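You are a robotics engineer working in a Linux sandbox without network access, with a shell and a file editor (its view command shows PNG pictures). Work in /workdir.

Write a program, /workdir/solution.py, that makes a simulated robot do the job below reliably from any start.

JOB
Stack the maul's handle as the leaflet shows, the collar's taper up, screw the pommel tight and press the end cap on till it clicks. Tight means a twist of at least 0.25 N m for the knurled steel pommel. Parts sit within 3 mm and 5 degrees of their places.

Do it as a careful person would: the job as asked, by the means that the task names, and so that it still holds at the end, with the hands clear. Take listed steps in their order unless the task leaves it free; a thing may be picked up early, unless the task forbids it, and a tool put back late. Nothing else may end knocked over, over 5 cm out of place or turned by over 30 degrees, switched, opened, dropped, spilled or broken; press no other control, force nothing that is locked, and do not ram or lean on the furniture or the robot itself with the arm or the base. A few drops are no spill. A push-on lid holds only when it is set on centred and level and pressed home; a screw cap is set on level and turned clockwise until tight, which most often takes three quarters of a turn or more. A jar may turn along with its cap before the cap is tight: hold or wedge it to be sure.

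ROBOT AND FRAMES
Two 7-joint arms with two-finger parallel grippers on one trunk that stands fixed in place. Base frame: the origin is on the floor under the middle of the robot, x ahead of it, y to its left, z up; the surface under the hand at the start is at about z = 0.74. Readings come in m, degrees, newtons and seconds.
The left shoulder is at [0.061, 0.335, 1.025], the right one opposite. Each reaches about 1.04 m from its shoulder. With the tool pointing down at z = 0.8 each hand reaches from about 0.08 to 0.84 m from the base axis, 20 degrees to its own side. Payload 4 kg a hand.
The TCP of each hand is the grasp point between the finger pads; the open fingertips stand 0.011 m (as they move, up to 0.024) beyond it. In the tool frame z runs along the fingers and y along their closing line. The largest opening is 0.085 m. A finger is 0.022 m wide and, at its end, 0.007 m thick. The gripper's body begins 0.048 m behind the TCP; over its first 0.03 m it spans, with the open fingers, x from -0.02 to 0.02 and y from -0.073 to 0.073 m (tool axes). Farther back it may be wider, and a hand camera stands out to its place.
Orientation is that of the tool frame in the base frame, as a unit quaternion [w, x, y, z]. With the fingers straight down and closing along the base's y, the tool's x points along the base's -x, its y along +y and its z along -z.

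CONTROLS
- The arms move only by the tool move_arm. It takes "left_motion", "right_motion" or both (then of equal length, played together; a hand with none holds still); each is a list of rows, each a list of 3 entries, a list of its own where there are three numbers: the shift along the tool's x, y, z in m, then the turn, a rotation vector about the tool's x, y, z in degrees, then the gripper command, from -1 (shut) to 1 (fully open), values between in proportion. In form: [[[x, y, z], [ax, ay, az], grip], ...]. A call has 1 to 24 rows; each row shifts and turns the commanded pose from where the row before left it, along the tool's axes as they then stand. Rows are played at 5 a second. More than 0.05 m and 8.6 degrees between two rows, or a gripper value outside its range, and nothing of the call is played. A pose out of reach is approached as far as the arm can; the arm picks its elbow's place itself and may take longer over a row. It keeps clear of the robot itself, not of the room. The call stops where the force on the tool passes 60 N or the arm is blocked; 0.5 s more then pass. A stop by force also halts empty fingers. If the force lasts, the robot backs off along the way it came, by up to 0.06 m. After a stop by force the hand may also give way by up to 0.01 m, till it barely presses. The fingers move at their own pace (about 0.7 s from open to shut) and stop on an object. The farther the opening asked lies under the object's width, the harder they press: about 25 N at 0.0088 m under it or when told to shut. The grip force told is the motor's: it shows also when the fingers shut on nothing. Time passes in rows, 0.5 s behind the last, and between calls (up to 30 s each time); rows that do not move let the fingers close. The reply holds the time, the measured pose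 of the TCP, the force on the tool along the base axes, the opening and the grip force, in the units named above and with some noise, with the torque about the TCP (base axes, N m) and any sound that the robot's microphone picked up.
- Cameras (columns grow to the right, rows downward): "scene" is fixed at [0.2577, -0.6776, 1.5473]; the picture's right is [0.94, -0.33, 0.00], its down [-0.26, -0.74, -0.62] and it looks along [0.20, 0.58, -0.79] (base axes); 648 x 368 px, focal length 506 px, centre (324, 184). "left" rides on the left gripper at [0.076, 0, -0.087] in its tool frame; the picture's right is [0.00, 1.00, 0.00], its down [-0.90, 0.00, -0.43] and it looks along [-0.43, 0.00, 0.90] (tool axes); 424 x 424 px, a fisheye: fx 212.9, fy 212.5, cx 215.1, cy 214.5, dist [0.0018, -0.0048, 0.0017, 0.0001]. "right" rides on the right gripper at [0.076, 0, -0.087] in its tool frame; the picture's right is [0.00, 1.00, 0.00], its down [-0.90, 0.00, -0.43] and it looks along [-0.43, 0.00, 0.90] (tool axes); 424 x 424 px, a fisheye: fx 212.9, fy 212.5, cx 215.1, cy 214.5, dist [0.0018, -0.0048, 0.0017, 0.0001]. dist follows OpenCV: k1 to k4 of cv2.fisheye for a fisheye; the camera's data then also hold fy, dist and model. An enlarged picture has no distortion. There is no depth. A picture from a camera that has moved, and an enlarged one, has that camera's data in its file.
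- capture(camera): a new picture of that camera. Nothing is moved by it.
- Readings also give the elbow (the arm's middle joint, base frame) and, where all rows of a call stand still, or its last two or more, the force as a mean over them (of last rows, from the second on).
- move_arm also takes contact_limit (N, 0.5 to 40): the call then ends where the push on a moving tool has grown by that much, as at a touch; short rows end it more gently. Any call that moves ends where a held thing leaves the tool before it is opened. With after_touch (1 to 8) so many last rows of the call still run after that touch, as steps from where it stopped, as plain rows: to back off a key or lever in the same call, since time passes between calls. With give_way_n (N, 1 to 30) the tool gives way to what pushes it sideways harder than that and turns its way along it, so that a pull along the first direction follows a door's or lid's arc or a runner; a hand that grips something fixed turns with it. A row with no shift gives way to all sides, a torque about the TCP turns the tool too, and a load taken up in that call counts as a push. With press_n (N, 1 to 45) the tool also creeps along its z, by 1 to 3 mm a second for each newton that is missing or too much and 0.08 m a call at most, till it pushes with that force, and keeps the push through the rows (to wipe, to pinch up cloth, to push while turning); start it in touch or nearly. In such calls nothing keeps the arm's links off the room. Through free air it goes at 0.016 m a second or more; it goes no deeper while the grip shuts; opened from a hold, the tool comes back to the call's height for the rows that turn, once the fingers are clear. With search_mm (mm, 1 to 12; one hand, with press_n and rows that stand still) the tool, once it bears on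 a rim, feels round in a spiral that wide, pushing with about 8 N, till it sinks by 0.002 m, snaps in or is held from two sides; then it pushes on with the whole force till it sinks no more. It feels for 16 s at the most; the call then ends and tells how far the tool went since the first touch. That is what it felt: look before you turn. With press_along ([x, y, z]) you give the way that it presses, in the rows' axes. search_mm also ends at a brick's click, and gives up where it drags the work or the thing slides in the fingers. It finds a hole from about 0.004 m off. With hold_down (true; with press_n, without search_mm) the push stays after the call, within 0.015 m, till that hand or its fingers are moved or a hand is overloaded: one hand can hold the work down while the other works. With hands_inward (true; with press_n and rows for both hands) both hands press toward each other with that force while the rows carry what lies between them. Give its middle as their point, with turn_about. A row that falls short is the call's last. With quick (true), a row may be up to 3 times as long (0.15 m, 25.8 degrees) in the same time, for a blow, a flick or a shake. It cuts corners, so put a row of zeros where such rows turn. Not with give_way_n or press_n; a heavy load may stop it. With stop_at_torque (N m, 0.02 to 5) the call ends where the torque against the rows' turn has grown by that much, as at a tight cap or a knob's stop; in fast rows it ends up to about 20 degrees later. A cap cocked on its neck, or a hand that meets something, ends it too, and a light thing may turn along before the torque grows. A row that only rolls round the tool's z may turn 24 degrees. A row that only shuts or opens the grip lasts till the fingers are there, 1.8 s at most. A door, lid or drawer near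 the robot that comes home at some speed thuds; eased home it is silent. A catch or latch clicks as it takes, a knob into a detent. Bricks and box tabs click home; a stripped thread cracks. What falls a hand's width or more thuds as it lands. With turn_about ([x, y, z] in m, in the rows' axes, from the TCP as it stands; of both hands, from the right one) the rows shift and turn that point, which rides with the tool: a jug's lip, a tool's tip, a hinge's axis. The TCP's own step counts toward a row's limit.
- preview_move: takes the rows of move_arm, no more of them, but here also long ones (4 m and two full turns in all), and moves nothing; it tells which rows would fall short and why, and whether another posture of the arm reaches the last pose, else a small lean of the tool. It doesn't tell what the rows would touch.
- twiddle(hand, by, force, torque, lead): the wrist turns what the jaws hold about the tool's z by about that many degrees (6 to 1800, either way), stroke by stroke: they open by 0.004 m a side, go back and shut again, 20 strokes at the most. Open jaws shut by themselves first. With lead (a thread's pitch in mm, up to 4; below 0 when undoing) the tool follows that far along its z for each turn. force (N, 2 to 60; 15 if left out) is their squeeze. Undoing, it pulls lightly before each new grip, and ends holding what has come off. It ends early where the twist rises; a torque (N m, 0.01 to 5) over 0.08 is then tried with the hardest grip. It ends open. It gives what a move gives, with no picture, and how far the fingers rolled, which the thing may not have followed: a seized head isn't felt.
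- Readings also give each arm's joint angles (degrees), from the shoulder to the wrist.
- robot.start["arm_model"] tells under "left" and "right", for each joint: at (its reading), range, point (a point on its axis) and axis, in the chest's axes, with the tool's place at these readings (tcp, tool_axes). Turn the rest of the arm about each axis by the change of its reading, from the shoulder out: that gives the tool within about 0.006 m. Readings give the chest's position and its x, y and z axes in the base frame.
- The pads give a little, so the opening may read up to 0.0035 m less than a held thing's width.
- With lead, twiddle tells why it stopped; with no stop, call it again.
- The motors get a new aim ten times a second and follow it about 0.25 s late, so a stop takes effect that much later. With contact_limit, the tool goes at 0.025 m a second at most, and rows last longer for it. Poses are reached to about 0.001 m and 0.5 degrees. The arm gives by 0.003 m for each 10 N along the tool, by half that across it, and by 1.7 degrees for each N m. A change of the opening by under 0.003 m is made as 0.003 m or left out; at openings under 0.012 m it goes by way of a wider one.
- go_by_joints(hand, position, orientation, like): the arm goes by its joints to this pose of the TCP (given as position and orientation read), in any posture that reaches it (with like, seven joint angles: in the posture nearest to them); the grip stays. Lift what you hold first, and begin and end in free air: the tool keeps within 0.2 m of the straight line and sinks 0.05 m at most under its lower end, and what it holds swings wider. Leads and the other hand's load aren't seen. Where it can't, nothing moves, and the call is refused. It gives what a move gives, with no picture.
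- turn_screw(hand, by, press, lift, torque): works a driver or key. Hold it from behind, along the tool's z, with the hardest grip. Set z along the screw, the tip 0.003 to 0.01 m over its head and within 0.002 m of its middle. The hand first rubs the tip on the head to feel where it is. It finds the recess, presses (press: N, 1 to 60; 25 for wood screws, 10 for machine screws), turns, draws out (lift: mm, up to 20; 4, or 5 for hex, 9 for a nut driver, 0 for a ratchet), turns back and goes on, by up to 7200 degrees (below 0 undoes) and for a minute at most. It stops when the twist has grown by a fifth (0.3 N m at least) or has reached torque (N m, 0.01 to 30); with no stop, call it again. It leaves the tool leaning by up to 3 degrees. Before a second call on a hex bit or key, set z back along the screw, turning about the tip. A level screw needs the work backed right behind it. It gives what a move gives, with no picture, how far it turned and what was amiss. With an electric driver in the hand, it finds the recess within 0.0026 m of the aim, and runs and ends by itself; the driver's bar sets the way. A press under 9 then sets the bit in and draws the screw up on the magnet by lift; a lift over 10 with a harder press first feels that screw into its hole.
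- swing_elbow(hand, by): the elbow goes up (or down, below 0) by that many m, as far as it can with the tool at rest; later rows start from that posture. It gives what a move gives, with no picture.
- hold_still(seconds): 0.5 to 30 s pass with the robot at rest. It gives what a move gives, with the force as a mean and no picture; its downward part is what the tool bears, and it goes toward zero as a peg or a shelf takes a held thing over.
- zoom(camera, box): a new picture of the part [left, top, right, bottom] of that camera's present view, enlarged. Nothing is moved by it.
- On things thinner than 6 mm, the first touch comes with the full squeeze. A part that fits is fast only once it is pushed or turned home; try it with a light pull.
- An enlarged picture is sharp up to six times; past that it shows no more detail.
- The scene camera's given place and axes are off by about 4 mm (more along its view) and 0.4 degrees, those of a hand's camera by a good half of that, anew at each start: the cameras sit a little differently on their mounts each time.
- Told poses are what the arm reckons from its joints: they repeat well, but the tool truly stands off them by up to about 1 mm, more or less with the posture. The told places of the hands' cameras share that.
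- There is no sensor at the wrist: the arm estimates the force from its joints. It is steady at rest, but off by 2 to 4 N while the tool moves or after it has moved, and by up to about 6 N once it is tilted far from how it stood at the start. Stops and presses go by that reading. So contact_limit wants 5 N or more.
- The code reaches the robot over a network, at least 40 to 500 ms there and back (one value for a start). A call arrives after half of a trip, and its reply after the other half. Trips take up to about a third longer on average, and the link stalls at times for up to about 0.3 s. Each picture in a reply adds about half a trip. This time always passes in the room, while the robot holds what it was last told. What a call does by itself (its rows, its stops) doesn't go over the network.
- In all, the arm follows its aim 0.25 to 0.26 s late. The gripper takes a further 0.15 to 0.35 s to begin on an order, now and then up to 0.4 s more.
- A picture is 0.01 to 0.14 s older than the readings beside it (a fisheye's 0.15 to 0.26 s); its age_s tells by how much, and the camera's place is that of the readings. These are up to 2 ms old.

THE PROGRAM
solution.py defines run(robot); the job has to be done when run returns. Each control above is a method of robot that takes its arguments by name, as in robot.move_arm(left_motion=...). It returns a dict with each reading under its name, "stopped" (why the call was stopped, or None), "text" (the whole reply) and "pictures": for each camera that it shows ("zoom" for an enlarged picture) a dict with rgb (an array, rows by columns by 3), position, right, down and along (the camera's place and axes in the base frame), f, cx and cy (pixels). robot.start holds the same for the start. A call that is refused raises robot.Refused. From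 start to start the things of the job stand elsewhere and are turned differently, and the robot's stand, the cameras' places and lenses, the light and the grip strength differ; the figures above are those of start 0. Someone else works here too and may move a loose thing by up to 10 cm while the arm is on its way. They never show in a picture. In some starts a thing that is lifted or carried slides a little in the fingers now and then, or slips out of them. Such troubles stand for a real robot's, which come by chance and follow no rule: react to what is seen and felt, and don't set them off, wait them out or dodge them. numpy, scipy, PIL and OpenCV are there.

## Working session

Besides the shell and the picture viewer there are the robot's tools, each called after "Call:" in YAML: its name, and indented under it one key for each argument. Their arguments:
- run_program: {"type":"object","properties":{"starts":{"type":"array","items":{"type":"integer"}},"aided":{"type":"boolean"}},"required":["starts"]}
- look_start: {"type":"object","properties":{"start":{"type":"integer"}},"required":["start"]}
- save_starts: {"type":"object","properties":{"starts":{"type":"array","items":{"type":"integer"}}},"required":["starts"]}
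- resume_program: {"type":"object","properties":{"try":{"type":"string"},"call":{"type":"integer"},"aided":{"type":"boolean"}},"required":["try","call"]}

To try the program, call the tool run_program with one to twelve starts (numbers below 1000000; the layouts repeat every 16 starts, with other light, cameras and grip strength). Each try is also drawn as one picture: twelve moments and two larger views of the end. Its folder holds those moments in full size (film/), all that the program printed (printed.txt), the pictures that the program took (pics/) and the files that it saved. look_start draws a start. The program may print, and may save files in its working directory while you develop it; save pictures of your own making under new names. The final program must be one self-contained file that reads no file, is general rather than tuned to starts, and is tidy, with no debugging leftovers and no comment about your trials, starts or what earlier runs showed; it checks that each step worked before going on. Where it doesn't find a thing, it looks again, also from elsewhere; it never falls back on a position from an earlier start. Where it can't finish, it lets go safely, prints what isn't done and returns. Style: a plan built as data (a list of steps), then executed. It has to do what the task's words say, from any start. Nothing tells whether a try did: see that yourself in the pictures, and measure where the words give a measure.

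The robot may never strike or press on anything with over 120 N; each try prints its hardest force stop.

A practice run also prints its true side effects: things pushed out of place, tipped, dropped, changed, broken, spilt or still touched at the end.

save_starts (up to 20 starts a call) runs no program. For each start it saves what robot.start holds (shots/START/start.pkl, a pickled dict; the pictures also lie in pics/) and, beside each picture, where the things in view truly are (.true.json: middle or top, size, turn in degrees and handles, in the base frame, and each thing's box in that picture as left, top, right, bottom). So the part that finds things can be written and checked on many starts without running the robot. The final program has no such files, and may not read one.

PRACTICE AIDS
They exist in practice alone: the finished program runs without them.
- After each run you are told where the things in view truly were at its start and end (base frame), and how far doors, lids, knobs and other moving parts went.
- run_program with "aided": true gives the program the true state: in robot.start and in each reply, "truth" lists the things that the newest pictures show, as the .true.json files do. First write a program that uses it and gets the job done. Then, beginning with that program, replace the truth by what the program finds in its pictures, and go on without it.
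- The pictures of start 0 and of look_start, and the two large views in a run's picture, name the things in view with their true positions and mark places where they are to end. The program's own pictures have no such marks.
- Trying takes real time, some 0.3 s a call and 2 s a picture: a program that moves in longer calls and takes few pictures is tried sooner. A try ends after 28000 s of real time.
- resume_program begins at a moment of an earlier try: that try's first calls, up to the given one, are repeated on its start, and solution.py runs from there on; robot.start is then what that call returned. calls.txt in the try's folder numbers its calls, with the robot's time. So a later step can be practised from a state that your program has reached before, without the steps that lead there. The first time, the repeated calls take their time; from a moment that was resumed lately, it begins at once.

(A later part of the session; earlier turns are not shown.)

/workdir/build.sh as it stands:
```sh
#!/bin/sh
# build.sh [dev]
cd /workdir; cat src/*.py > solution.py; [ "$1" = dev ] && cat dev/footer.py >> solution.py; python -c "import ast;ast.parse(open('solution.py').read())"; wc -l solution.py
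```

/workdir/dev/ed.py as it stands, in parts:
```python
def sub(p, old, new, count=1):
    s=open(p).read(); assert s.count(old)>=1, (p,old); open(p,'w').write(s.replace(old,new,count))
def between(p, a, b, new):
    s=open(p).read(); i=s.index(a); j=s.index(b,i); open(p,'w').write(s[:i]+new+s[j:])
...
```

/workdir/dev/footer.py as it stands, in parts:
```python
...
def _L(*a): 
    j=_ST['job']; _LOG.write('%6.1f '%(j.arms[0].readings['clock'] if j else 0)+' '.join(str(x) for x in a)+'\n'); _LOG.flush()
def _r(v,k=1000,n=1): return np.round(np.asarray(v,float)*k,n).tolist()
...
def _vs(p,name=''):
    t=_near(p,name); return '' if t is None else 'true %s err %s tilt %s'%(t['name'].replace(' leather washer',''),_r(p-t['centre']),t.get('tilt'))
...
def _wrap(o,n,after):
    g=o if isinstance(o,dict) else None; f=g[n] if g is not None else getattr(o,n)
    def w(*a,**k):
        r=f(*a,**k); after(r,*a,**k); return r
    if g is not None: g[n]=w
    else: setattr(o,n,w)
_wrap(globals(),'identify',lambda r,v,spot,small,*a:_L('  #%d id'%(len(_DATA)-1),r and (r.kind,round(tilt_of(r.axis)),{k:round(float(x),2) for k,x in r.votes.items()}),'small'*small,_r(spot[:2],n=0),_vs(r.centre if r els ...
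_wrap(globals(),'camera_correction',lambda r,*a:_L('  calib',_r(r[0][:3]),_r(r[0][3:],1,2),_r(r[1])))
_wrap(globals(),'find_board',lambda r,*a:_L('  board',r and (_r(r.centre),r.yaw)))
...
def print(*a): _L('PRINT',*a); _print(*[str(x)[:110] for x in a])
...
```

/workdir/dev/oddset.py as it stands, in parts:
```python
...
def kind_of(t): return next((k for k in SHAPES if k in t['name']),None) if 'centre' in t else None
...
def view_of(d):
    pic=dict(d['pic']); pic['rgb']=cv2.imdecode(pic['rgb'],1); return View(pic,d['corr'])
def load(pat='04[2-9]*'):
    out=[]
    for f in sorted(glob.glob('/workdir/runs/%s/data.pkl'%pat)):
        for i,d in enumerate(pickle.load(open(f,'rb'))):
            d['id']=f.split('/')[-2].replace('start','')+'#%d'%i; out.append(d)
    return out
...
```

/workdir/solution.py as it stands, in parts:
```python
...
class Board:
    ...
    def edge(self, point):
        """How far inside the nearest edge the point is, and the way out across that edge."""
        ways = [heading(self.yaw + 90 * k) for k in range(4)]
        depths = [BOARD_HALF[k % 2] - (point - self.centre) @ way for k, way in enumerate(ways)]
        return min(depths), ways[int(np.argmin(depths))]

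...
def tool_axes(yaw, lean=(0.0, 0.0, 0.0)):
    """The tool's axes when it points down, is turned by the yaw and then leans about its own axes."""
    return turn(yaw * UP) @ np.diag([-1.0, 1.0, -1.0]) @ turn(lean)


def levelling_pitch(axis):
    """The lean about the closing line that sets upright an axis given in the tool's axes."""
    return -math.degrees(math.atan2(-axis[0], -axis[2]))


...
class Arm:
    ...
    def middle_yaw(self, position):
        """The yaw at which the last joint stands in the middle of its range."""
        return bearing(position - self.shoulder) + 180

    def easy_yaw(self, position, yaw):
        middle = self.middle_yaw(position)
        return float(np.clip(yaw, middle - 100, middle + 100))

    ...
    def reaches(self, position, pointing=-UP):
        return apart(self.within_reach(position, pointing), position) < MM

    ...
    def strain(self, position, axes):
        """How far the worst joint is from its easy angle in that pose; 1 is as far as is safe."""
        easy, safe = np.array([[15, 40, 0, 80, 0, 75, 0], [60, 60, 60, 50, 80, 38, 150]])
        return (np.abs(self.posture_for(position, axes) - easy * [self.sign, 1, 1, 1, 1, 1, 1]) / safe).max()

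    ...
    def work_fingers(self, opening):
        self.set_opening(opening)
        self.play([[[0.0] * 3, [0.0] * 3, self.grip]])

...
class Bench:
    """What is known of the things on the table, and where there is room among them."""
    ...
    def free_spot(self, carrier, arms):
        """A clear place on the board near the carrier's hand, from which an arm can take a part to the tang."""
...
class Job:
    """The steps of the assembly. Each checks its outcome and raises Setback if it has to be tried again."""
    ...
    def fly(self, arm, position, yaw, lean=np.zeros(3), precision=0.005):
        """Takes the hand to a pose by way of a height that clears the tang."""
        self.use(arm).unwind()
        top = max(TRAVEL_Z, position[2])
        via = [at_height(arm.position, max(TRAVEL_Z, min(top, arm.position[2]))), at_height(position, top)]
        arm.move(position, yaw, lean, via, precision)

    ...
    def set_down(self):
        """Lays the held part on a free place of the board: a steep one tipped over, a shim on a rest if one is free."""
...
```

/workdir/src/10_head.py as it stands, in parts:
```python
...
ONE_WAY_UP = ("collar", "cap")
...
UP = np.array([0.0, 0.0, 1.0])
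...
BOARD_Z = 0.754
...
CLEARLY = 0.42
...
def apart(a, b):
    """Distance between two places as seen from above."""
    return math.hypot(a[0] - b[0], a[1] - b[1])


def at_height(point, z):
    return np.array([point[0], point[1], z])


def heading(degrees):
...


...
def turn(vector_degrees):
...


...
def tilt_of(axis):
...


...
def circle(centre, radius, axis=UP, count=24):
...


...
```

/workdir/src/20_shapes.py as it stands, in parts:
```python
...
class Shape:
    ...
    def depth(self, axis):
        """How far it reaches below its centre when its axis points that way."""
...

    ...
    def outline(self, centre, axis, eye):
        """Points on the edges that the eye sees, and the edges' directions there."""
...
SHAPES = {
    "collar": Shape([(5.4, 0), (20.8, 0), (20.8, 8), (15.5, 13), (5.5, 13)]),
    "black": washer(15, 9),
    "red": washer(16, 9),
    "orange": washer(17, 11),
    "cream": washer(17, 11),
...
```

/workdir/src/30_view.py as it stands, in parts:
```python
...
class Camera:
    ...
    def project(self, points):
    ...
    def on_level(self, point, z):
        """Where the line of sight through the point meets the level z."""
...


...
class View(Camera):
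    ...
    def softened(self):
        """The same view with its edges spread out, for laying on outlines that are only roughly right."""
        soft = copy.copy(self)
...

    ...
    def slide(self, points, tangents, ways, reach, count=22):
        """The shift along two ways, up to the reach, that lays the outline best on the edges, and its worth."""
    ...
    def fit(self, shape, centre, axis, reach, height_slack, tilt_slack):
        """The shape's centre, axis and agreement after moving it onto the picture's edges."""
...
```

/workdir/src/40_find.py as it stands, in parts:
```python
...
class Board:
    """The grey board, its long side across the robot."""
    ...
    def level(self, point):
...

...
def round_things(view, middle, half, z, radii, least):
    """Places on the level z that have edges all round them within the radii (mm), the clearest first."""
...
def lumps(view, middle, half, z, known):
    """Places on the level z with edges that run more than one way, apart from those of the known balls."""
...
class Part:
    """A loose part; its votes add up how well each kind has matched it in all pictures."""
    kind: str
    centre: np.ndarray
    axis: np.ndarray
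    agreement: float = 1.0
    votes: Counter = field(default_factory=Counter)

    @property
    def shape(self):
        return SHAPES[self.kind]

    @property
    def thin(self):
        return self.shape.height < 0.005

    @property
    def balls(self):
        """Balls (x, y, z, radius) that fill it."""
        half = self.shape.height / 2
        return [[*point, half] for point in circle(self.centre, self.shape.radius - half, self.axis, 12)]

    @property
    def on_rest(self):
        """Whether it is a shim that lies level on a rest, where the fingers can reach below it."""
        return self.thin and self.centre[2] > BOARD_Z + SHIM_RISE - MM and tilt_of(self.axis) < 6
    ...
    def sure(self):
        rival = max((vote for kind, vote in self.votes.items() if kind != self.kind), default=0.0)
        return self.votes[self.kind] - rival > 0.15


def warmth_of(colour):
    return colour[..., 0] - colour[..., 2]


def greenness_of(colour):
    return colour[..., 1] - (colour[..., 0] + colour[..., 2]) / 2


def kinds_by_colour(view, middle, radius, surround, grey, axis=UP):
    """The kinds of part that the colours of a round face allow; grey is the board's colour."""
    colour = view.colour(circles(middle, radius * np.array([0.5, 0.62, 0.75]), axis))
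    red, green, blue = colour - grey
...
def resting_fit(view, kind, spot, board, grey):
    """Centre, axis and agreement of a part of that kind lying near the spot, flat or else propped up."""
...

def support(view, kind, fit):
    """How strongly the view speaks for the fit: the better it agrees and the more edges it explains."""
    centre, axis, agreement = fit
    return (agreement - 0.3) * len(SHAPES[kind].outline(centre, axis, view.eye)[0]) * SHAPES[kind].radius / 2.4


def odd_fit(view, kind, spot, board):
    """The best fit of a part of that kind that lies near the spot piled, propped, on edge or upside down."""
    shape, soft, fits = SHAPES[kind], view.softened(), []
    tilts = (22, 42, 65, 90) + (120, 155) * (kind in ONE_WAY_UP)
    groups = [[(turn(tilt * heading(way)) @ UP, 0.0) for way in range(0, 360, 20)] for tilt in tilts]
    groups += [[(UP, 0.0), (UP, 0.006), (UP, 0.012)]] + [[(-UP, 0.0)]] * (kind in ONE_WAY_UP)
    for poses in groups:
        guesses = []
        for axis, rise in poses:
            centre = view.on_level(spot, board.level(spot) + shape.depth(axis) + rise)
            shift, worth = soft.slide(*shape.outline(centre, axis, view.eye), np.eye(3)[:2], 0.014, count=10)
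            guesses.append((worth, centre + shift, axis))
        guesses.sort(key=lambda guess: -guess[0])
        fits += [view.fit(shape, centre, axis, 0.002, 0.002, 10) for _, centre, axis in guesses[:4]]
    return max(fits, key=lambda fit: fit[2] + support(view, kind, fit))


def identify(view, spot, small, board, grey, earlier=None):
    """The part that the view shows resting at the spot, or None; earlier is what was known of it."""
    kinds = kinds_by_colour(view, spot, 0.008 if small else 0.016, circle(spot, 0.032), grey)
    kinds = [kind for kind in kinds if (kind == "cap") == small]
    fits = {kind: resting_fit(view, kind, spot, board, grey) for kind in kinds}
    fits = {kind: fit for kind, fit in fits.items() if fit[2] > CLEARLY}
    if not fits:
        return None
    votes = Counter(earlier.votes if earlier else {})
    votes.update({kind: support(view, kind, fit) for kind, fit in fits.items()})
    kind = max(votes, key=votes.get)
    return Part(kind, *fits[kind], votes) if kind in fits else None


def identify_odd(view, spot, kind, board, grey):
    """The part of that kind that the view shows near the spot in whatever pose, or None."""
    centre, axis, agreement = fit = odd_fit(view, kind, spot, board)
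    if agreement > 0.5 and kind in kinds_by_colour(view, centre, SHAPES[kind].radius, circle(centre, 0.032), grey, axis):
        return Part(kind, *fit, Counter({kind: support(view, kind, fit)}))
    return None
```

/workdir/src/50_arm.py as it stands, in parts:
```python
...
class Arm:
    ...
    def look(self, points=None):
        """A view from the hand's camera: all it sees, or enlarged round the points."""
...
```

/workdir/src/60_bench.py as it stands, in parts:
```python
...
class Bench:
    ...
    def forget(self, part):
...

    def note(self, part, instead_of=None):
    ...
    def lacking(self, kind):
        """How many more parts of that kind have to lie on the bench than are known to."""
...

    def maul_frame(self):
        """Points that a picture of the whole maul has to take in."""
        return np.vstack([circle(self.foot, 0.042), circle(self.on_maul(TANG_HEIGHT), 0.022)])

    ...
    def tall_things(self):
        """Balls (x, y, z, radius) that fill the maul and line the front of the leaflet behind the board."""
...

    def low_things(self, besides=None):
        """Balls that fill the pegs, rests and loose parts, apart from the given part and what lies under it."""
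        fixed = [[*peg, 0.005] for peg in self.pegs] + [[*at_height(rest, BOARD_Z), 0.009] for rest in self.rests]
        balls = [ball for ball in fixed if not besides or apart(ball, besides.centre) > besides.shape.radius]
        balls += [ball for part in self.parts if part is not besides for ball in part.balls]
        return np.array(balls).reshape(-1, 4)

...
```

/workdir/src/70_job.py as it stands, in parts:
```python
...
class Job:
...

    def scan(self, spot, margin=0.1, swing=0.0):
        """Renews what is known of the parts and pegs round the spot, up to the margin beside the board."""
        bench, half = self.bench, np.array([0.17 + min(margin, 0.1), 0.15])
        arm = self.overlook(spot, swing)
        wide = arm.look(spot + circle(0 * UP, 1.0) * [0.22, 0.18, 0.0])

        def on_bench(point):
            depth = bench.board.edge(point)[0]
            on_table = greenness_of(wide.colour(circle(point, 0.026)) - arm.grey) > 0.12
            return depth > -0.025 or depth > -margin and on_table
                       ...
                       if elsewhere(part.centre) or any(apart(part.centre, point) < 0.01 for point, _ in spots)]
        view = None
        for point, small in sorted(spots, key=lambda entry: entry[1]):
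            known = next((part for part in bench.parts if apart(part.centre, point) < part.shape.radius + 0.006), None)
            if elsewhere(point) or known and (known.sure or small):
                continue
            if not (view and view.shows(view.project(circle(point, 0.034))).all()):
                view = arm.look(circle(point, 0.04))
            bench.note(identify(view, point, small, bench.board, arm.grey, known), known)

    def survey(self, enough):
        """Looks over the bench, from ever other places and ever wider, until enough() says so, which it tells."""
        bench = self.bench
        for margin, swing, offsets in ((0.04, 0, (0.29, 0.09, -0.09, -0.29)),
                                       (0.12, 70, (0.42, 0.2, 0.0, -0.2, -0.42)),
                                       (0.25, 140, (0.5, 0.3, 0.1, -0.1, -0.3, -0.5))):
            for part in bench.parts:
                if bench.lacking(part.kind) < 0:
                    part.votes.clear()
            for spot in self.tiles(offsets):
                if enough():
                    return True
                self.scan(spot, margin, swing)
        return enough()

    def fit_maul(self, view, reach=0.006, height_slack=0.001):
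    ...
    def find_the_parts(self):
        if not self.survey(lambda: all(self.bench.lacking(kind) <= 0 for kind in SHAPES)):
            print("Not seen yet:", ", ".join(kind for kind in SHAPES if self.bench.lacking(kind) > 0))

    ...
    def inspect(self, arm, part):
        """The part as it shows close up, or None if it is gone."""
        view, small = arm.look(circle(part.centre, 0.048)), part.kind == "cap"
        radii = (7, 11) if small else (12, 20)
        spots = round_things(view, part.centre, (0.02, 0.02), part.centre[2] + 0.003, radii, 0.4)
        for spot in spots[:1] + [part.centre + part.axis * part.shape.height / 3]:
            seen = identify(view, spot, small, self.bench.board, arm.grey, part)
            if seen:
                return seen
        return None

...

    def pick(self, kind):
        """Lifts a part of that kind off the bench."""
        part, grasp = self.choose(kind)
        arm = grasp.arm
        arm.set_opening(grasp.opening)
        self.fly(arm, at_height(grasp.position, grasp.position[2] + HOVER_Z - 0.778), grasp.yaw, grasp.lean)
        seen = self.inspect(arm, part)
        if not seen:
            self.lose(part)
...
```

```bash
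cd /workdir && cat > dev/t50.py <<'EOF'
exec(open('/workdir/dev/oddset.py').read())
import sys,collections
R=[]
half=int(sys.argv[1])
for f in sorted(glob.glob('/workdir/runs/0[23]*/data.pkl'))[half::2]:
  for i,d in enumerate(pickle.load(open(f,'rb'))):
    if 'inspect' not in d['tag'] or not d['truth']: continue
    v=view_of(d); b=Board(*d['board'])
    ts=[t for t in d['truth'] if kind_of(t) and t['centre'][2]<0.79]
    if not ts: continue
    t=min(ts,key=lambda t:np.linalg.norm(v.project(np.array(t['centre']))-212))
    if np.linalg.norm(v.project(np.array(t['centre']))-212)>70: continue
    k=kind_of(t); c=np.array(t['centre']); small=k=='cap'
    spots=round_things(v,c,(0.02,0.02),c[2]+0.003,(7,11) if small else (12,20),0.4)
    n=None
    for spot in spots[:1]+[c+UP*SHAPES[k].height/3]:
        n=n or identify(v,spot,small,b,d['grey'])
    o=identify_odd(v,c,k,b,d['grey'])
    row=lambda n: n and (n.kind,round(n.agreement,2),round(tilt_of(n.axis)),round(float(np.linalg.norm(n.centre-c))*1000,1))
    R.append(dict(id=f.split('/')[-2]+'#%d'%i,k=k,tilt=t['tilt'],normal=row(n),odd=row(o)))
pickle.dump(R,open('/tmp/t50_%d.pkl'%half,'wb'))
EOF
export OMP_NUM_THREADS=1 OPENBLAS_NUM_THREADS=1; time (python dev/t50.py 0 & python dev/t50.py 1; wait)
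python - <<'EOF'
import pickle,numpy as np
R=pickle.load(open('/tmp/t50_0.pkl','rb'))+pickle.load(open('/tmp/t50_1.pkl','rb'))
print(len(R))
for k in sorted({r['k'] for r in R}):
    a=[r['normal'][1] for r in R if r['k']==k and r['normal']]; print(k,len(a),np.percentile(a,[0,5,25,50]).round(2),'odd none',sum(1 for r in R if r['k']==k and not r['odd']))
for r in R:
    n,o=r['normal'],r['odd']
    if not n or n[0]!=r['k'] or o and o[1]>n[1]+0.04: print(r)
EOF
```

```text
561
black 87 [0.62 0.65 0.7  0.72] odd none 0
cap 32 [0.66 0.69 0.76 0.78] odd none 0
collar 42 [0.72 0.75 0.79 0.8 ] odd none 0
cream 84 [0.78 0.81 0.83 0.85] odd none 2
orange 69 [0.68 0.7  0.75 0.78] odd none 0
pommel 37 [0.71 0.74 0.81 0.83] odd none 0
red 71 [0.63 0.68 0.73 0.77] odd none 1
shim 139 [0.66 0.7  0.74 0.76] odd none 0
{'id': '020_start19#36', 'k': 'black', 'tilt': 0, 'normal': ('black', 0.68, 0, 1.5), 'odd': ('black', 0.73, 3, 1.5)}
{'id': '020_start19#74', 'k': 'black', 'tilt': 0, 'normal': ('black', 0.72, 1, 1.0), 'odd': ('black', 0.77, 4, 1.1)}
{'id': '020_start25#40', 'k': 'red', 'tilt': 0, 'normal': ('red', 0.75, 0, 1.8), 'odd': ('red', 0.8, 4, 2.2)}
{'id': '020_start29#38', 'k': 'black', 'tilt': 0, 'normal': ('black', 0.71, 0, 2.3), 'odd': ('black', 0.76, 4, 2.7)}
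{'id': '020_start29#66', 'k': 'shim', 'tilt': 0, 'normal': ('shim', 0.75, 0, 2.1), 'odd': ('shim', 0.8, 4, 3.0)}
{'id': '020_start29#74', 'k': 'black', 'tilt': 0, 'normal': ('black', 0.74, 0, 2.1), 'odd': ('black', 0.79, 3, 2.7)}
{'id': '020_start31#71', 'k': 'black', 'tilt': 0, 'normal': ('black', 0.66, 0, 1.4), 'odd': ('black', 0.72, 4, 1.6)}
{'id': '023_start34#41', 'k': 'black', 'tilt': 0, 'normal': ('black', 0.66, 0, 0.4), 'odd': ('black', 0.73, 4, 0.6)}
{'id': '023_start37#36', 'k': 'black', 'tilt': 0, 'normal': ('black', 0.69, 0, 0.5), 'odd': ('black', 0.78, 3, 0.7)}
{'id': '023_start37#41', 'k': 'red', 'tilt': 0, 'normal': ('red', 0.68, 0, 1.4), 'odd': ('red', 0.76, 4, 1.5)}
{'id': '023_start37#72', 'k': 'red', 'tilt': 0, 'normal': ('red', 0.69, 0, 1.3), 'odd': ('red', 0.77, 4, 1.6)}
{'id': '023_start37#76', 'k': 'black', 'tilt': 0, 'normal': ('black', 0.67, 1, 0.8), 'odd': ('black', 0.77, 4, 1.6)}
{'id': '023_start42#40', 'k': 'red', 'tilt': 0, 'normal': ('red', 0.7, 0, 1.7), 'odd': ('red', 0.77, 4, 2.1)}
{'id': '023_start42#75', 'k': 'black', 'tilt': 0, 'normal': ('black', 0.72, 0, 1.5), 'odd': ('black', 0.8, 4, 3.1)}
{'id': '023_start44#35', 'k': 'black', 'tilt': 0, 'normal': ('black', 0.65, 0, 1.2), 'odd': ('black', 0.7, 4, 2.5)}
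{'id': '023_start44#39', 'k': 'red', 'tilt': 0, 'normal': ('red', 0.69, 0, 1.5), 'odd': ('red', 0.74, 4, 2.2)}
{'id': '025_start36#39', 'k': 'red', 'tilt': 0, 'normal': ('red', 0.72, 0, 1.2), 'odd': ('red', 0.77, 4, 1.3)}
{'id': '030_start45#38', 'k': 'black', 'tilt': 0, 'normal': ('black', 0.71, 0, 1.3), 'odd': ('black', 0.76, 4, 2.2)}
{'id': '030_start45#73', 'k': 'orange', 'tilt': 0, 'normal': ('orange', 0.68, 0, 2.3), 'odd': ('orange', 0.75, 3, 2.4)}
{'id': '032_start47#40', 'k': 'black', 'tilt': 0, 'normal': ('black', 0.7, 1, 1.6), 'odd': ('black', 0.75, 4, 2.4)}
{'id': '032_start47#44', 'k': 'red', 'tilt': 0, 'normal': ('red', 0.65, 1, 0.7), 'odd': ('red', 0.71, 5, 2.8)}
{'id': '032_start47#45', 'k': 'red', 'tilt': 0, 'normal': ('red', 0.63, 1, 0.4), 'odd': ('red', 0.72, 5, 2.1)}
{'id': '033_start50#95', 'k': 'black', 'tilt': 0, 'normal': ('black', 0.71, 0, 1.5), 'odd': ('black', 0.79, 4, 2.9)}
{'id': '038_start57#36', 'k': 'black', 'tilt': 0, 'normal': ('black', 0.65, 0, 1.6), 'odd': ('black', 0.73, 4, 3.1)}
{'id': '020_start23#39', 'k': 'black', 'tilt': 0, 'normal': ('black', 0.62, 1, 0.9), 'odd': ('black', 0.68, 3, 1.2)}
{'id': '020_start26#40', 'k': 'red', 'tilt': 0, 'normal': ('red', 0.65, 0, 1.7), 'odd': ('red', 0.72, 4, 2.8)}
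{'id': '020_start28#48', 'k': 'orange', 'tilt': 0, 'normal': ('orange', 0.69, 0, 1.6), 'odd': ('orange', 0.75, 3, 1.5)}
{'id': '023_start33#77', 'k': 'black', 'tilt': 0, 'normal': ('black', 0.64, 0, 0.5), 'odd': ('black', 0.7, 3, 1.1)}
{'id': '023_start33#78', 'k': 'black', 'tilt': 0, 'normal': ('black', 0.7, 0, 1.6), 'odd': ('black', 0.75, 5, 2.4)}
{'id': '023_start36#61', 'k': 'cream', 'tilt': 0, 'normal': ('orange', 0.83, 0, 0.9), 'odd': None}
{'id': '023_start38#80', 'k': 'black', 'tilt': 0, 'normal': ('black', 0.74, 1, 0.7), 'odd': ('black', 0.79, 4, 1.1)}
{'id': '023_start43#41', 'k': 'black', 'tilt': 0, 'normal': ('black', 0.71, 0, 1.8), 'odd': ('black', 0.79, 4, 2.0)}
{'id': '023_start43#45', 'k': 'red', 'tilt': 0, 'normal': ('red', 0.75, 0, 1.4), 'odd': ('red', 0.8, 5, 2.6)}
{'id': '023_start43#53', 'k': 'orange', 'tilt': 0, 'normal': ('orange', 0.71, 0, 1.3), 'odd': ('orange', 0.76, 4, 1.4)}
{'id': '025_start33#74', 'k': 'black', 'tilt': 0, 'normal': ('black', 0.65, 0, 0.6), 'odd': ('black', 0.71, 3, 1.3)}
{'id': '025_start38#41', 'k': 'black', 'tilt': 0, 'normal': ('black', 0.71, 0, 1.6), 'odd': ('black', 0.76, 4, 1.4)}
{'id': '030_start51#42', 'k': 'red', 'tilt': 0, 'normal': ('red', 0.69, 0, 2.0), 'odd': ('red', 0.74, 4, 2.4)}
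{'id': '030_start51#93', 'k': 'black', 'tilt': 0, 'normal': ('black', 0.69, 1, 0.8), 'odd': ('black', 0.74, 4, 3.3)}
{'id': '031_start48#39', 'k': 'black', 'tilt': 0, 'normal': ('black', 0.72, 0, 1.5), 'odd': ('black', 0.79, 4, 2.6)}
{'id': '032_start49#93', 'k': 'black', 'tilt': 0, 'normal': ('black', 0.72, 0, 0.4), 'odd': ('black', 0.77, 6, 0.7)}
{'id': '033_start55#36', 'k': 'black', 'tilt': 0, 'normal': ('black', 0.72, 0, 1.1), 'odd': ('black', 0.79, 4, 1.3)}
{'id': '033_start55#40', 'k': 'red', 'tilt': 0, 'normal': ('red', 0.69, 0, 1.5), 'odd': ('red', 0.78, 5, 2.6)}
{'id': '034_start55#36', 'k': 'black', 'tilt': 0, 'normal': ('black', 0.71, 0, 1.3), 'odd': ('black', 0.78, 4, 1.4)}
{'id': '034_start55#40', 'k': 'red', 'tilt': 0, 'normal': ('red', 0.69, 0, 1.7), 'odd': ('red', 0.78, 4, 1.8)}
real	4m27.829s
user	8m46.598s
sys	0m1.260s
```

```bash
cd /workdir && python - <<'EOF'
exec(open('dev/ed.py').read())
F='src/40_find.py'
s=open(F).read(); i=s.index('def support(')
open(F,'w').write(s[:i]+'''def odd_fit(view, kind, spot, board):
    """The part of that kind that fits best near the spot when it may be piled, propped, on edge or upside down."""
    shape, soft, parts = SHAPES[kind], view.softened(), []
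    tilts = (22, 42, 65, 90) + (120, 155) * (kind in ONE_WAY_UP)
    groups = [[(turn(tilt * heading(way)) @ UP, 0.0) for way in range(0, 360, 20)] for tilt in tilts]
    groups += [[(UP, 0.0), (UP, 0.006), (UP, 0.012)]] + [[(-UP, 0.0)]] * (kind in ONE_WAY_UP)
    for poses in groups:
        guesses = []
        for axis, rise in poses:
            centre = view.on_level(spot, board.level(spot) + shape.depth(axis) + rise)
            shift, match = soft.slide(*shape.outline(centre, axis, view.eye), np.eye(3)[:2], 0.014, count=10)
            guesses.append((match, centre + shift, axis))
        guesses.sort(key=lambda guess: -guess[0])
        parts += [Part(kind, *view.fit(shape, centre, axis, 0.002, 0.002, 10)) for _, centre, axis in guesses[:4]]
    return max(parts, key=lambda part: part.worth(view))


def identify(view, spot, small, board, grey, earlier=None):
    """The part that the view shows resting at the spot, or None; earlier is what was known of it."""
    kinds = kinds_by_colour(view, spot, 0.008 if small else 0.016, circle(spot, 0.032), grey)
    votes = Counter(earlier.votes if earlier else {})
    parts = [Part(kind, *resting_fit(view, kind, spot, board, grey), votes) for kind in kinds
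             if (kind == "cap") == small]
    parts = [part for part in parts if part.agreement > CLEARLY]
    votes.update({part.kind: part.support(view) for part in parts})
    return next((part for part in parts if votes[part.kind] == max(votes.values())), None)


def identify_odd(view, spot, kinds, board, grey):
    """The part of one of the kinds that the view shows near the spot in whatever pose, or None."""
    parts = [odd_fit(view, kind, spot, board) for kind in kinds]
    parts = [part for part in parts if part.agreement > 0.55 and part.kind
             in kinds_by_colour(view, part.centre, part.shape.radius, circle(part.centre, 0.032), grey, part.axis)]
    for part in parts:
        part.votes[part.kind] = part.support(view)
    return max(parts, key=lambda part: part.worth(view), default=None)
''')
sub(F,'''        return self.votes[self.kind] - rival > 0.15
''','''        return self.votes[self.kind] - rival > 0.15

    def support(self, view):
        """How strongly its view speaks for it: the better it agrees and the more edges it explains."""
        length = len(self.shape.outline(self.centre, self.axis, view.eye)[0]) * self.shape.radius
        return (self.agreement - 0.3) * length / 2.4

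    def worth(self, view):
        return self.agreement + self.support(view)

    def resembles(self, other):
        return (self.kind == other.kind and np.linalg.norm(self.centre - other.centre) < 0.0045
                and self.axis @ other.axis > math.cos(math.radians(9)))
''')
B='src/60_bench.py'
sub(B,'''    def maul_frame(self):''','''    @property
    def lacking_kinds(self):
        return [kind for kind in SHAPES if self.lacking(kind) > 0]

    @property
    def doubtful(self):
        """The parts that fitted their pictures poorly or of whose kind there are too many."""
        return [part for part in self.parts if part.agreement < 0.6 or self.lacking(part.kind) < 0]

    def maul_frame(self):''')
sub(B,'''    def low_things(self, besides=None):
        """Balls that fill the pegs, rests and loose parts, apart from the given part and what lies under it."""
        fixed = [[*peg, 0.005] for peg in self.pegs] + [[*at_height(rest, BOARD_Z), 0.009] for rest in self.rests]
        balls = [ball for ball in fixed if not besides or apart(ball, besides.centre) > besides.shape.radius]
        balls += [ball for part in self.parts if part is not besides for ball in part.balls]
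''','''    def low_things(self, *besides):
        """Balls that fill the pegs, rests and loose parts, apart from the given parts and what is fixed under them."""
        fixed = [[*peg, 0.005] for peg in self.pegs] + [[*at_height(rest, BOARD_Z), 0.009] for rest in self.rests]
        balls = [ball for ball in fixed if all(apart(ball, part.centre) > part.shape.radius for part in besides)]
        balls += [ball for part in self.parts if part not in besides for ball in part.balls]
''')
sub(J,'''    def scan(self, spot, margin=0.1, swing=0.0):
        """Renews what is known of the parts and pegs round the spot, up to the margin beside the board."""''','''    def scan(self, spot, margin=0.1, swing=0.0, thorough=False):
        """Renews what is known of the parts and pegs round the spot, up to the margin beside the board."""''')
sub(J,'''            bench.note(identify(view, point, small, bench.board, arm.grey, known), known)

''','''            bench.note(identify(view, point, small, bench.board, arm.grey, known), known)
        if thorough and bench.lacking_kinds:
            explained = np.vstack([bench.tall_things(), bench.low_things(*bench.doubtful)])
            self.examine(arm, list(filter(on_bench, lumps(wide, spot, half + 0.02, BOARD_Z + 0.009, explained)))[:5])

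    def examine(self, arm, points):
        """Looks closely at each of the points for a lacking part that doesn't lie flat on the bench."""
        bench = self.bench
        for point in points:
            if bench.lacking_kinds:
                rival = next((part for part in bench.doubtful if apart(part.centre, point) < 0.02), None)
                kinds = {*bench.lacking_kinds, rival.kind} if rival else bench.lacking_kinds
                seen = identify_odd(arm.look(circle(point, 0.045)), point, sorted(kinds), bench.board, arm.grey)
                if seen and all(part is rival or not seen.resembles(part) for part in bench.parts):
                    bench.note(seen, rival)

''')
between(J,'''        for margin, swing, offsets in ((0.04, 0,''','''            for part in bench.parts:''','''        for offsets, *manner in (((0.29, 0.09, -0.09, -0.29), 0.04, 0, False),
                                 ((0.42, 0.2, 0.0, -0.2, -0.42), 0.12, 70, False),
                                 ((0.36, 0.12, -0.12, -0.36), 0.12, 20, True),
                                 ((0.5, 0.3, 0.1, -0.1, -0.3, -0.5), 0.25, 140, True)):
''')
sub(J,'self.scan(spot, margin, swing)','self.scan(spot, *manner)')
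sub(J,'''        if not self.survey(lambda: all(self.bench.lacking(kind) <= 0 for kind in SHAPES)):
            print("Not seen yet:", ", ".join(kind for kind in SHAPES if self.bench.lacking(kind) > 0))''','''        if not self.survey(lambda: not self.bench.lacking_kinds):
            print("Not seen yet:", ", ".join(self.bench.lacking_kinds))''')
between(J,'''        for spot in spots[:1] + [part.centre''','''    def pick(self, kind):''','''        sightings = (identify(view, spot, small, self.bench.board, arm.grey, part)
                     for spot in spots[:1] + [part.centre + part.axis * part.shape.height / 3])
        resting = next(filter(None, sightings), None)
        odd = identify_odd(view, part.centre, [part.kind], self.bench.board, arm.grey)
        if odd and resting:
            return odd if odd.worth(view) > resting.worth(view) + 0.08 and not odd.resembles(resting) else resting
        return resting or odd

    def lose(self, part):
        """Forgets where the part was and looks for it round there, also on top of its neighbours."""
        self.bench.forget(part)
        for other in self.bench.parts:
            if apart(other.centre, part.centre) < 0.08:
                other.votes.clear()
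        self.scan(at_height(part.centre, BOARD_Z), thorough=True)

''')
sub('dev/footer.py',"_wrap(globals(),'camera_correction'","_wrap(globals(),'identify_odd',lambda r,v,spot,kinds,*a:_L('  #%d odd'%(len(_DATA)-1),kinds,r and (r.kind,round(tilt_of(r.axis)),round(r.agreement,2),round(r.worth(v),2)),_r(spot[:2],n=0),_vs(r.centre if r else spot)))\n_wrap(Job,'inspect',lambda r,*a:_L('  inspected',r and (r.kind,round(tilt_of(r.axis)),round(r.agreement,2),_vs(r.centre))))\n_wrap(globals(),'camera_correction'")
EOF
./build.sh; awk 'length>120' src/*.py; cat dev/stress1.py dev/stress2.py dev/stress3.py
```

```text
1725 solution.py

# ---- dev only: fault injection: pretend the maul moved; drop parts low
_FAKE={'stack part 3 (red)':(0.05,0.04),'stack part 9 (shim)':(-0.03,-0.06),'screw the pommel tight':(0.0,0.06),'set the cap on':(0.06,-0.03)}
_DROP={'stack part 1 (collar)','stack part 4 (shim)','set the pommel on','stack part 6 (cream)'}
_c2=carry_out
def carry_out(job,step):
    _ST['fake']=_FAKE.get(step.name); _ST['drop']=step.name in _DROP
    if step.name.startswith('screw'): _fake(job)
    return _c2(job,step)
def _fake(job):
    if _ST.get('fake'):
        job.bench.foot=job.bench.foot+np.r_[_ST['fake'],0]; _ST['fake']=None; _L('FAKE')
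_lu=Job.line_up
def _line_up(job):
    if _ST.get('drop'):
        _ST['drop']=False; a=job.held.arm; _L('DROP'); a.work_fingers(0.06); a.work_fingers(0.0)
        raise Setback('dropped on purpose')
    if job.held.arm.position[2]<HOVER_Z: job.carry_low(job.bench.foot); job.held.arm.rise()
    _fake(job); return _lu(job)
Job.line_up=_line_up

# ---- dev only: fault injection: drop parts from height
_DROP={'stack part 1 (collar)':'high','stack part 2 (black)':'high','stack part 4 (shim)':'tang','stack part 5 (orange)':'tang','stack part 7 (orange)':'high','stack part 9 (shim)':'high','set the pommel on':'high','set the cap on':'high','stack part 10 (red)':'tang'}
_c2=carry_out
def carry_out(job,step):
    _ST['drop']=_DROP.get(step.name)
    return _c2(job,step)
_lu=Job.line_up
def _line_up(job):
    how,_ST['drop']=_ST.get('drop'),None
    if how:
        a=job.held.arm; job.carry_low(job.bench.foot); a.rise()
        if how=='tang':
            p=job.bench.on_maul(TANG_HEIGHT+0.073); job.fly(a,p,a.easy_yaw(p,a.yaw))
        _L('DROP',how,a.position); a.work_fingers(0.06); a.work_fingers(0.0)
        raise Setback('dropped on purpose '+how)
    return _lu(job)
Job.line_up=_line_up

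# ---- dev only: fault injection: shims dropped on the way
_DROP={'stack part 4 (shim)':0.5,'stack part 9 (shim)':1.0}
_c2=carry_out
def carry_out(job,step):
    _ST['drop']=_DROP.get(step.name)
    return _c2(job,step)
_lu=Job.line_up
def _line_up(job):
    how,_ST['drop']=_ST.get('drop'),None
    if how:
        a=job.held.arm; e=job.bench.low_way(a,job.held.opening,job.bench.foot); d=e-a.position
        if np.linalg.norm(d)<0.03: d=0.04*unit(at_height(a.position-job.bench.foot,0)); how=1
        a.move(a.position+how*d)
        _L('DROP',how,a.position); a.work_fingers(0.06); a.work_fingers(0.0)
        raise Setback('dropped on purpose')
    return _lu(job)
Job.line_up=_line_up
```

```bash
cd /workdir && cat > dev/odd2.py <<'EOF'

# ---- dev only: leave parts in odd poses now and then during the assembly
_rng=np.random.default_rng(int(_tm.time()*1000)%100000)
_PITCH=None
_product=product
def product(*a):
    if _PITCH and len(a)==3 and a[1]==(0,15,-15,30,-30):
        return [(arm,p,s) for arm in a[0] for p in _PITCH for s in a[2] if _ST['aim'] is None or arm.strain(_ST['aim'],tool_axes(arm.middle_yaw(_ST['aim'])+s,[0,p,0]))<1.0]
    return _product(*a)
_fa=Bench.fingertip_aim
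def _fa2(b,p): _ST['aim']=_fa(b,p); return _ST['aim']
Bench.fingertip_aim=_fa2
def _mess(job,kind,how):
    b=job.bench
    global _PITCH
    _PITCH=(30,) if how=='edge' else None
    try: job.pick(kind)
    finally: _PITCH=None
    held=job.held; arm=held.arm
    if how=='edge':
        held.axis=turn([0,-110,0])@-UP
        if abs(levelling_pitch(held.axis)+110)>1: held.axis=turn([0,110,0])@-UP
        job.inspect=lambda *a:None; job.lose=lambda *a:None
        try: job.set_down()
        finally: del job.inspect, job.lose
    else:
        c=[p.centre for p in b.parts] if how=='onto' else b.pegs[:12]
        c=[p for p in c if apart(p,b.foot)>0.1 and arm.reaches(at_height(p,0.82)) and b.board.edge(p)[0]>0.03]
        c=c or [b.free_spot(arm,job.arms)]
        spot=at_height(c[_rng.integers(len(c))]+heading(_rng.uniform(0,360))*(_rng.uniform(0.003,0.028) if how=='onto' else _rng.uniform(0.005,0.014)),BOARD_Z)
        job.fly(arm,at_height(spot,0.812),arm.easy_yaw(spot,arm.yaw)); arm.work_fingers(0.06); job.held=None
        held.part.centre=spot
    job.lose(held.part)
    t=[t for t in _ST['truth'] if 'centre' in t and apart(t['centre'],held.part.centre)<0.06]
    _L('PRINT MESS',kind,how,[(u['name'].split()[0 if 'leather' in u['name'] else -1],u['centre'],u['tilt']) for u in t])
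_ft=Job.fetch
def _fetch(job,kind):
    how,_ST['mess']=_ST.get('mess'),None
    if how and not job.held: _mess(job,kind,how)
    return _ft(job,kind)
Job.fetch=_fetch
_c2=carry_out
def carry_out(job,step):
    _ST['mess']=str(_rng.choice(['edge','onto','onto','peg'])) if _rng.random()<0.45 and (step.name.startswith(('stack','set the'))) else None
    return _c2(job,step)
EOF
./build.sh dev; cat dev/odd2.py >> solution.py
```

```text
1789 solution.py
```

Call:
run_program:
  starts: [58,59,60,61]
  aided: true

```text
start 58: the program ran to its end; ended at 1110 s after 609 calls; force stops 0; side effects: none; picture: runs/044_start58/film.png
truly, at the start (base frame, m): maul head middle [0.414, 0.161, 0.851], turned 95.0 degrees; brass collar middle [0.394, -0.076, 0.76], turned -137.0 degrees; black leather washer middle [0.661, 0.428, 0.758], turned -15.0 degrees; red leather washer middle [0.448, 0.0, 0.758], turned 61.0 degrees; brass shim middle [0.475, -0.115, 0.763], turned -90.0 degrees; orange leather washer middle [0.67, 0.223, 0.759], turned -113.0 degrees; cream leather washer middle [0.385, 0.274, 0.759], turned 47.0 degrees; orange leather washer middle [0.617, -0.181, 0.759], turned -91.0 degrees; cream leather washer middle [0.521, 0.323, 0.759], turned 72.0 degrees; brass shim middle [0.475, 0.255, 0.763], turned -90.0 degrees; red leather washer middle [0.552, 0.385, 0.758], turned -135.0 degrees; black leather washer middle [0.595, 0.013, 0.758], turned -15.0 degrees; knurled steel pommel middle [0.555, 0.071, 0.76], turned 92.0 degrees; brass end cap middle [0.446, 0.093, 0.76], turned 156.0 degrees; maul board middle [0.505, 0.115, 0.753], turned -90.0 degrees
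truly, at the end (base frame, m): maul head middle [0.414, 0.161, 0.851], turned 95.0 degrees; brass collar middle [0.388, -0.19, 0.76], turned -133.0 degrees; black leather washer middle [0.661, 0.428, 0.758], turned -15.0 degrees; red leather washer middle [0.448, 0.0, 0.758], turned 61.0 degrees; brass shim middle [0.475, -0.115, 0.763], turned -90.0 degrees; orange leather washer middle [0.67, 0.223, 0.759], turned -113.0 degrees; cream leather washer middle [0.385, 0.274, 0.759], turned 47.0 degrees; orange leather washer middle [0.617, -0.181, 0.759], turned -91.0 degrees; cream leather washer middle [0.521, 0.323, 0.759], turned 72.0 degrees; brass shim middle [0.475, 0.255, 0.763], turned -90.0 degrees; red leather washer middle [0.552, 0.385, 0.758], turned -135.0 degrees; black leather washer middle [0.595, 0.013, 0.758], turned -15.0 degrees; knurled steel pommel middle [0.555, 0.071, 0.76], turned 92.0 degrees; brass end cap middle [0.446, 0.093, 0.76], turned 156.0 degrees
stack part 1 (collar): the collar doesn't come to lie level
stack part 1 (collar): the left arm was stopped: stopped in row 1 (left hand): the held thing left the tool; t
stack part 1 (collar): the collar doesn't come to lie level
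stack part 1 (collar): the left arm was stopped: stopped in row 6 (left hand): the held thing left the tool; t
stack part 1 (collar): the collar doesn't come to lie level
stack part 1 (collar): the left arm was stopped: stopped in row 1 (left hand): the held thing left the tool; t
stack part 1 (collar): the collar doesn't come to lie level
stack part 1 (collar): the right arm was stopped: stopped in row 11 (right hand): the held thing left the tool
stack part 1 (collar): the collar doesn't come to lie level
stack part 1 (collar): the collar doesn't come to lie level
stack part 1 (collar): the left arm was stopped: stopped in row 1 (left hand): the held thing left the tool; t
stack part 1 (collar): the collar doesn't come to lie level
Stopped at 'stack part 1 (collar)': 12 tries failed
Not done: stack part 1 (collar); stack part 2 (black); stack part 3 (red); stack part 4 (shim); stack part 5 (orange); s

start 59: the program ran to its end; ended at 961 s after 468 calls; force stops 0; side effects: none; picture: runs/044_start59/film.png
truly, at the start (base frame, m): maul head middle [0.363, 0.069, 0.851], turned -48.0 degrees; brass collar middle [0.394, -0.245, 0.76], turned 129.0 degrees; black leather washer middle [0.642, 0.202, 0.758], turned 97.0 degrees; red leather washer middle [0.447, 0.093, 0.758], turned 154.0 degrees; brass shim middle [0.478, -0.201, 0.763], turned -88.0 degrees; orange leather washer middle [0.646, 0.109, 0.759], turned 2.0 degrees; cream leather washer middle [0.369, -0.104, 0.759], turned -31.0 degrees; orange leather washer middle [0.549, -0.263, 0.759], turned -138.0 degrees; cream leather washer middle [0.466, 0.335, 0.759], turned 28.0 degrees; brass shim middle [0.466, 0.169, 0.763], turned -88.0 degrees; red leather washer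 middle [0.452, -0.039, 0.758], turned 98.0 degrees; black leather washer middle [0.673, -0.238, 0.758], turned 39.0 degrees; knurled steel pommel middle [0.372, -0.032, 0.76], turned 124.0 degrees; brass end cap middle [0.502, 0.033, 0.76], turned -118.0 degrees; maul board middle [0.5, 0.03, 0.753], turned -88.0 degrees
truly, at the end (base frame, m): maul head middle [0.362, 0.068, 0.851], turned -47.0 degrees; brass collar middle [0.362, 0.068, 0.832], turned 121.0 degrees; black leather washer middle [0.362, 0.068, 0.843], turned 91.0 degrees; red leather washer middle [0.362, 0.068, 0.852], turned 151.0 degrees; brass shim middle [0.362, 0.068, 0.905], turned -102.0 degrees; orange leather washer middle [0.362, 0.068, 0.865], turned 7.0 degrees; cream leather washer middle [0.362, 0.068, 0.898], turned -50.0 degrees; orange leather washer middle [0.362, 0.068, 0.887], turned -140.0 degrees; cream leather washer middle [0.362, 0.068, 0.876], turned 26.0 degrees; brass shim middle [0.362, 0.068, 0.858], turned -89.0 degrees; red leather washer middle [0.362, 0.068, 0.911], turned 96.0 degrees; black leather washer middle [0.362, 0.068, 0.92], turned 36.0 degrees; knurled steel pommel middle [0.362, 0.068, 0.931], turned 67.0 degrees; brass end cap middle [0.362, 0.068, 0.946], turned -117.0 degrees; yellow duster middle [0.662, 0.559, 0.763], its own corners [[0.771, 0.585, 0.742], [0.677, 0.568, 0.74], [0.585, 0.468, 0.741], [0.683, 0.588, 0.802]], 20% lying open
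stack part 5 (orange): the orange is not where it was
stack part 9 (shim): the right arm was stopped: stopped in row 9 (right hand): the held thing left the tool; t
The maul is assembled.

start 60: the program ran to its end; ended at 1102 s after 586 calls; force stops 0; side effects: none; picture: runs/044_start60/film.png
truly, at the start (base frame, m): maul head middle [0.355, 0.2, 0.851], turned 129.0 degrees; brass collar middle [0.475, -0.346, 0.76], turned 25.0 degrees; black leather washer middle [0.609, 0.126, 0.758], turned -91.0 degrees; red leather washer middle [0.286, -0.122, 0.758], turned -61.0 degrees; brass shim middle [0.425, -0.265, 0.763], turned -90.0 degrees; orange leather washer middle [0.586, -0.07, 0.759], turned -51.0 degrees; cream leather washer middle [0.372, -0.17, 0.759], turned 160.0 degrees; orange leather washer middle [0.591, -0.249, 0.759], turned 158.0 degrees; cream leather washer middle [0.474, 0.247, 0.759], turned 25.0 degrees; brass shim middle [0.425, 0.105, 0.763], turned -90.0 degrees; red leather washer middle [0.4, -0.06, 0.758], turned 148.0 degrees; black leather washer middle [0.557, -0.14, 0.758], turned -54.0 degrees; knurled steel pommel middle [0.366, 0.015, 0.76], turned 87.0 degrees; brass end cap middle [0.445, -0.158, 0.76], turned 8.0 degrees; maul board middle [0.455, -0.035, 0.753], turned -90.0 degrees; maul leaflet middle [0.742, 0.026, 0.873], turned -91.0 degrees
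truly, at the end (base frame, m): maul head middle [0.356, 0.199, 0.851], turned 128.0 degrees; brass collar middle [0.356, 0.2, 0.832], turned 47.0 degrees; black leather washer middle [0.355, 0.199, 0.843], turned -88.0 degrees; red leather washer middle [0.355, 0.199, 0.852], turned -58.0 degrees; orange leather washer middle [0.356, 0.2, 0.865], turned -48.0 degrees; cream leather washer middle [0.355, 0.199, 0.876], turned 150.0 degrees; orange leather washer middle [0.355, 0.199, 0.887], turned 120.0 degrees; cream leather washer middle [0.356, 0.199, 0.898], turned 23.0 degrees; brass shim middle [0.356, 0.199, 0.905], turned 62.0 degrees; red leather washer middle [0.356, 0.199, 0.911], turned 152.0 degrees; black leather washer middle [0.356, 0.2, 0.92], turned 152.0 degrees; knurled steel pommel middle [0.356, 0.199, 0.931], turned -110.0 degrees; brass end cap middle [0.356, 0.199, 0.946], turned 31.0 degrees; yellow duster middle [0.612, 0.509, 0.763], its own corners [[0.721, 0.535, 0.742], [0.627, 0.519, 0.74], [0.535, 0.418, 0.741], [0.632, 0.538, 0.802]], 20% lying open
stack part 1 (collar): the right arm was stopped: stopped in row 8 (right hand): the held thing left the tool;
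stack part 2 (black): the black is not where it was
stack part 10 (red): the red is not where it was
The maul is assembled.

start 61: the program ran to its end; ended at 647 s after 520 calls; force stops 0; side effects: none; picture: runs/044_start61/film.png
truly, at the start (base frame, m): maul head middle [0.478, -0.001, 0.851], turned -82.0 degrees; brass collar middle [0.35, -0.4, 0.76], turned 147.0 degrees; black leather washer middle [0.604, -0.034, 0.758], turned 83.0 degrees; red leather washer middle [0.482, -0.094, 0.758], turned -18.0 degrees; brass shim middle [0.431, -0.434, 0.763], turned -89.0 degrees; orange leather washer middle [0.56, -0.222, 0.759], turned 82.0 degrees; cream leather washer middle [0.356, -0.094, 0.759], turned -74.0 degrees; orange leather washer middle [0.486, -0.512, 0.759], turned 18.0 degrees; cream leather washer middle [0.398, 0.08, 0.759], turned -87.0 degrees; brass shim middle [0.428, -0.064, 0.763], turned -89.0 degrees; red leather washer middle [0.327, -0.222, 0.758], turned 168.0 degrees; black leather washer middle [0.555, -0.125, 0.758], turned -137.0 degrees; knurled steel pommel middle [0.504, 0.072, 0.76], turned 35.0 degrees; brass end cap middle [0.439, -0.14, 0.76], turned 73.0 degrees; maul board middle [0.459, -0.204, 0.753], turned -89.0 degrees
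truly, at the end (base frame, m): maul head middle [0.479, -0.001, 0.851], turned -82.0 degrees; black leather washer middle [0.479, -0.001, 0.843], turned 94.0 degrees; red leather washer middle [0.479, 0.0, 0.852], turned -16.0 degrees; brass shim middle [0.433, -0.07, 0.765], turned -93.0 degrees; orange leather washer middle [0.56, -0.222, 0.759], turned 82.0 degrees; cream leather washer middle [0.356, -0.094, 0.759], turned -74.0 degrees; orange leather washer middle [0.486, -0.512, 0.759], turned 18.0 degrees; cream leather washer middle [0.402, 0.079, 0.759], turned -88.0 degrees; brass shim middle [0.449, -0.097, 0.755], turned -67.0 degrees; red leather washer middle [0.327, -0.222, 0.758], turned 168.0 degrees; black leather washer middle [0.555, -0.125, 0.758], turned -137.0 degrees; knurled steel pommel middle [0.504, 0.072, 0.76], turned 35.0 degrees; brass end cap middle [0.439, -0.14, 0.76], turned 73.0 degrees; yellow duster middle [0.612, 0.359, 0.763], its own corners [[0.721, 0.385, 0.742], [0.627, 0.369, 0.74], [0.535, 0.268, 0.741], [0.632, 0.388, 0.802]], 20% lying open; maul board middle [0.459, -0.204, 0.753], turned -89.0 degrees
stack part 4 (shim): the shim doesn't go onto the tang
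stack part 4 (shim): the shim doesn't go onto the tang
stack part 4 (shim): the shim doesn't go onto the tang
stack part 4 (shim): the shim doesn't go onto the tang
stack part 4 (shim): the shim doesn't go onto the tang
stack part 4 (shim): the shim doesn't go onto the tang
stack part 4 (shim): the shim doesn't go onto the tang
stack part 4 (shim): the shim doesn't go onto the tang
stack part 4 (shim): the shim doesn't go onto the tang
stack part 4 (shim): the shim doesn't go onto the tang
stack part 4 (shim): the shim doesn't go onto the tang
stack part 4 (shim): the shim doesn't go onto the tang
Stopped at 'stack part 4 (shim)': 12 tries failed
Not done: stack part 4 (shim); stack part 5 (orange); stack part 6 (cream); stack part 7 (orange); stack part 8 (cream);
```

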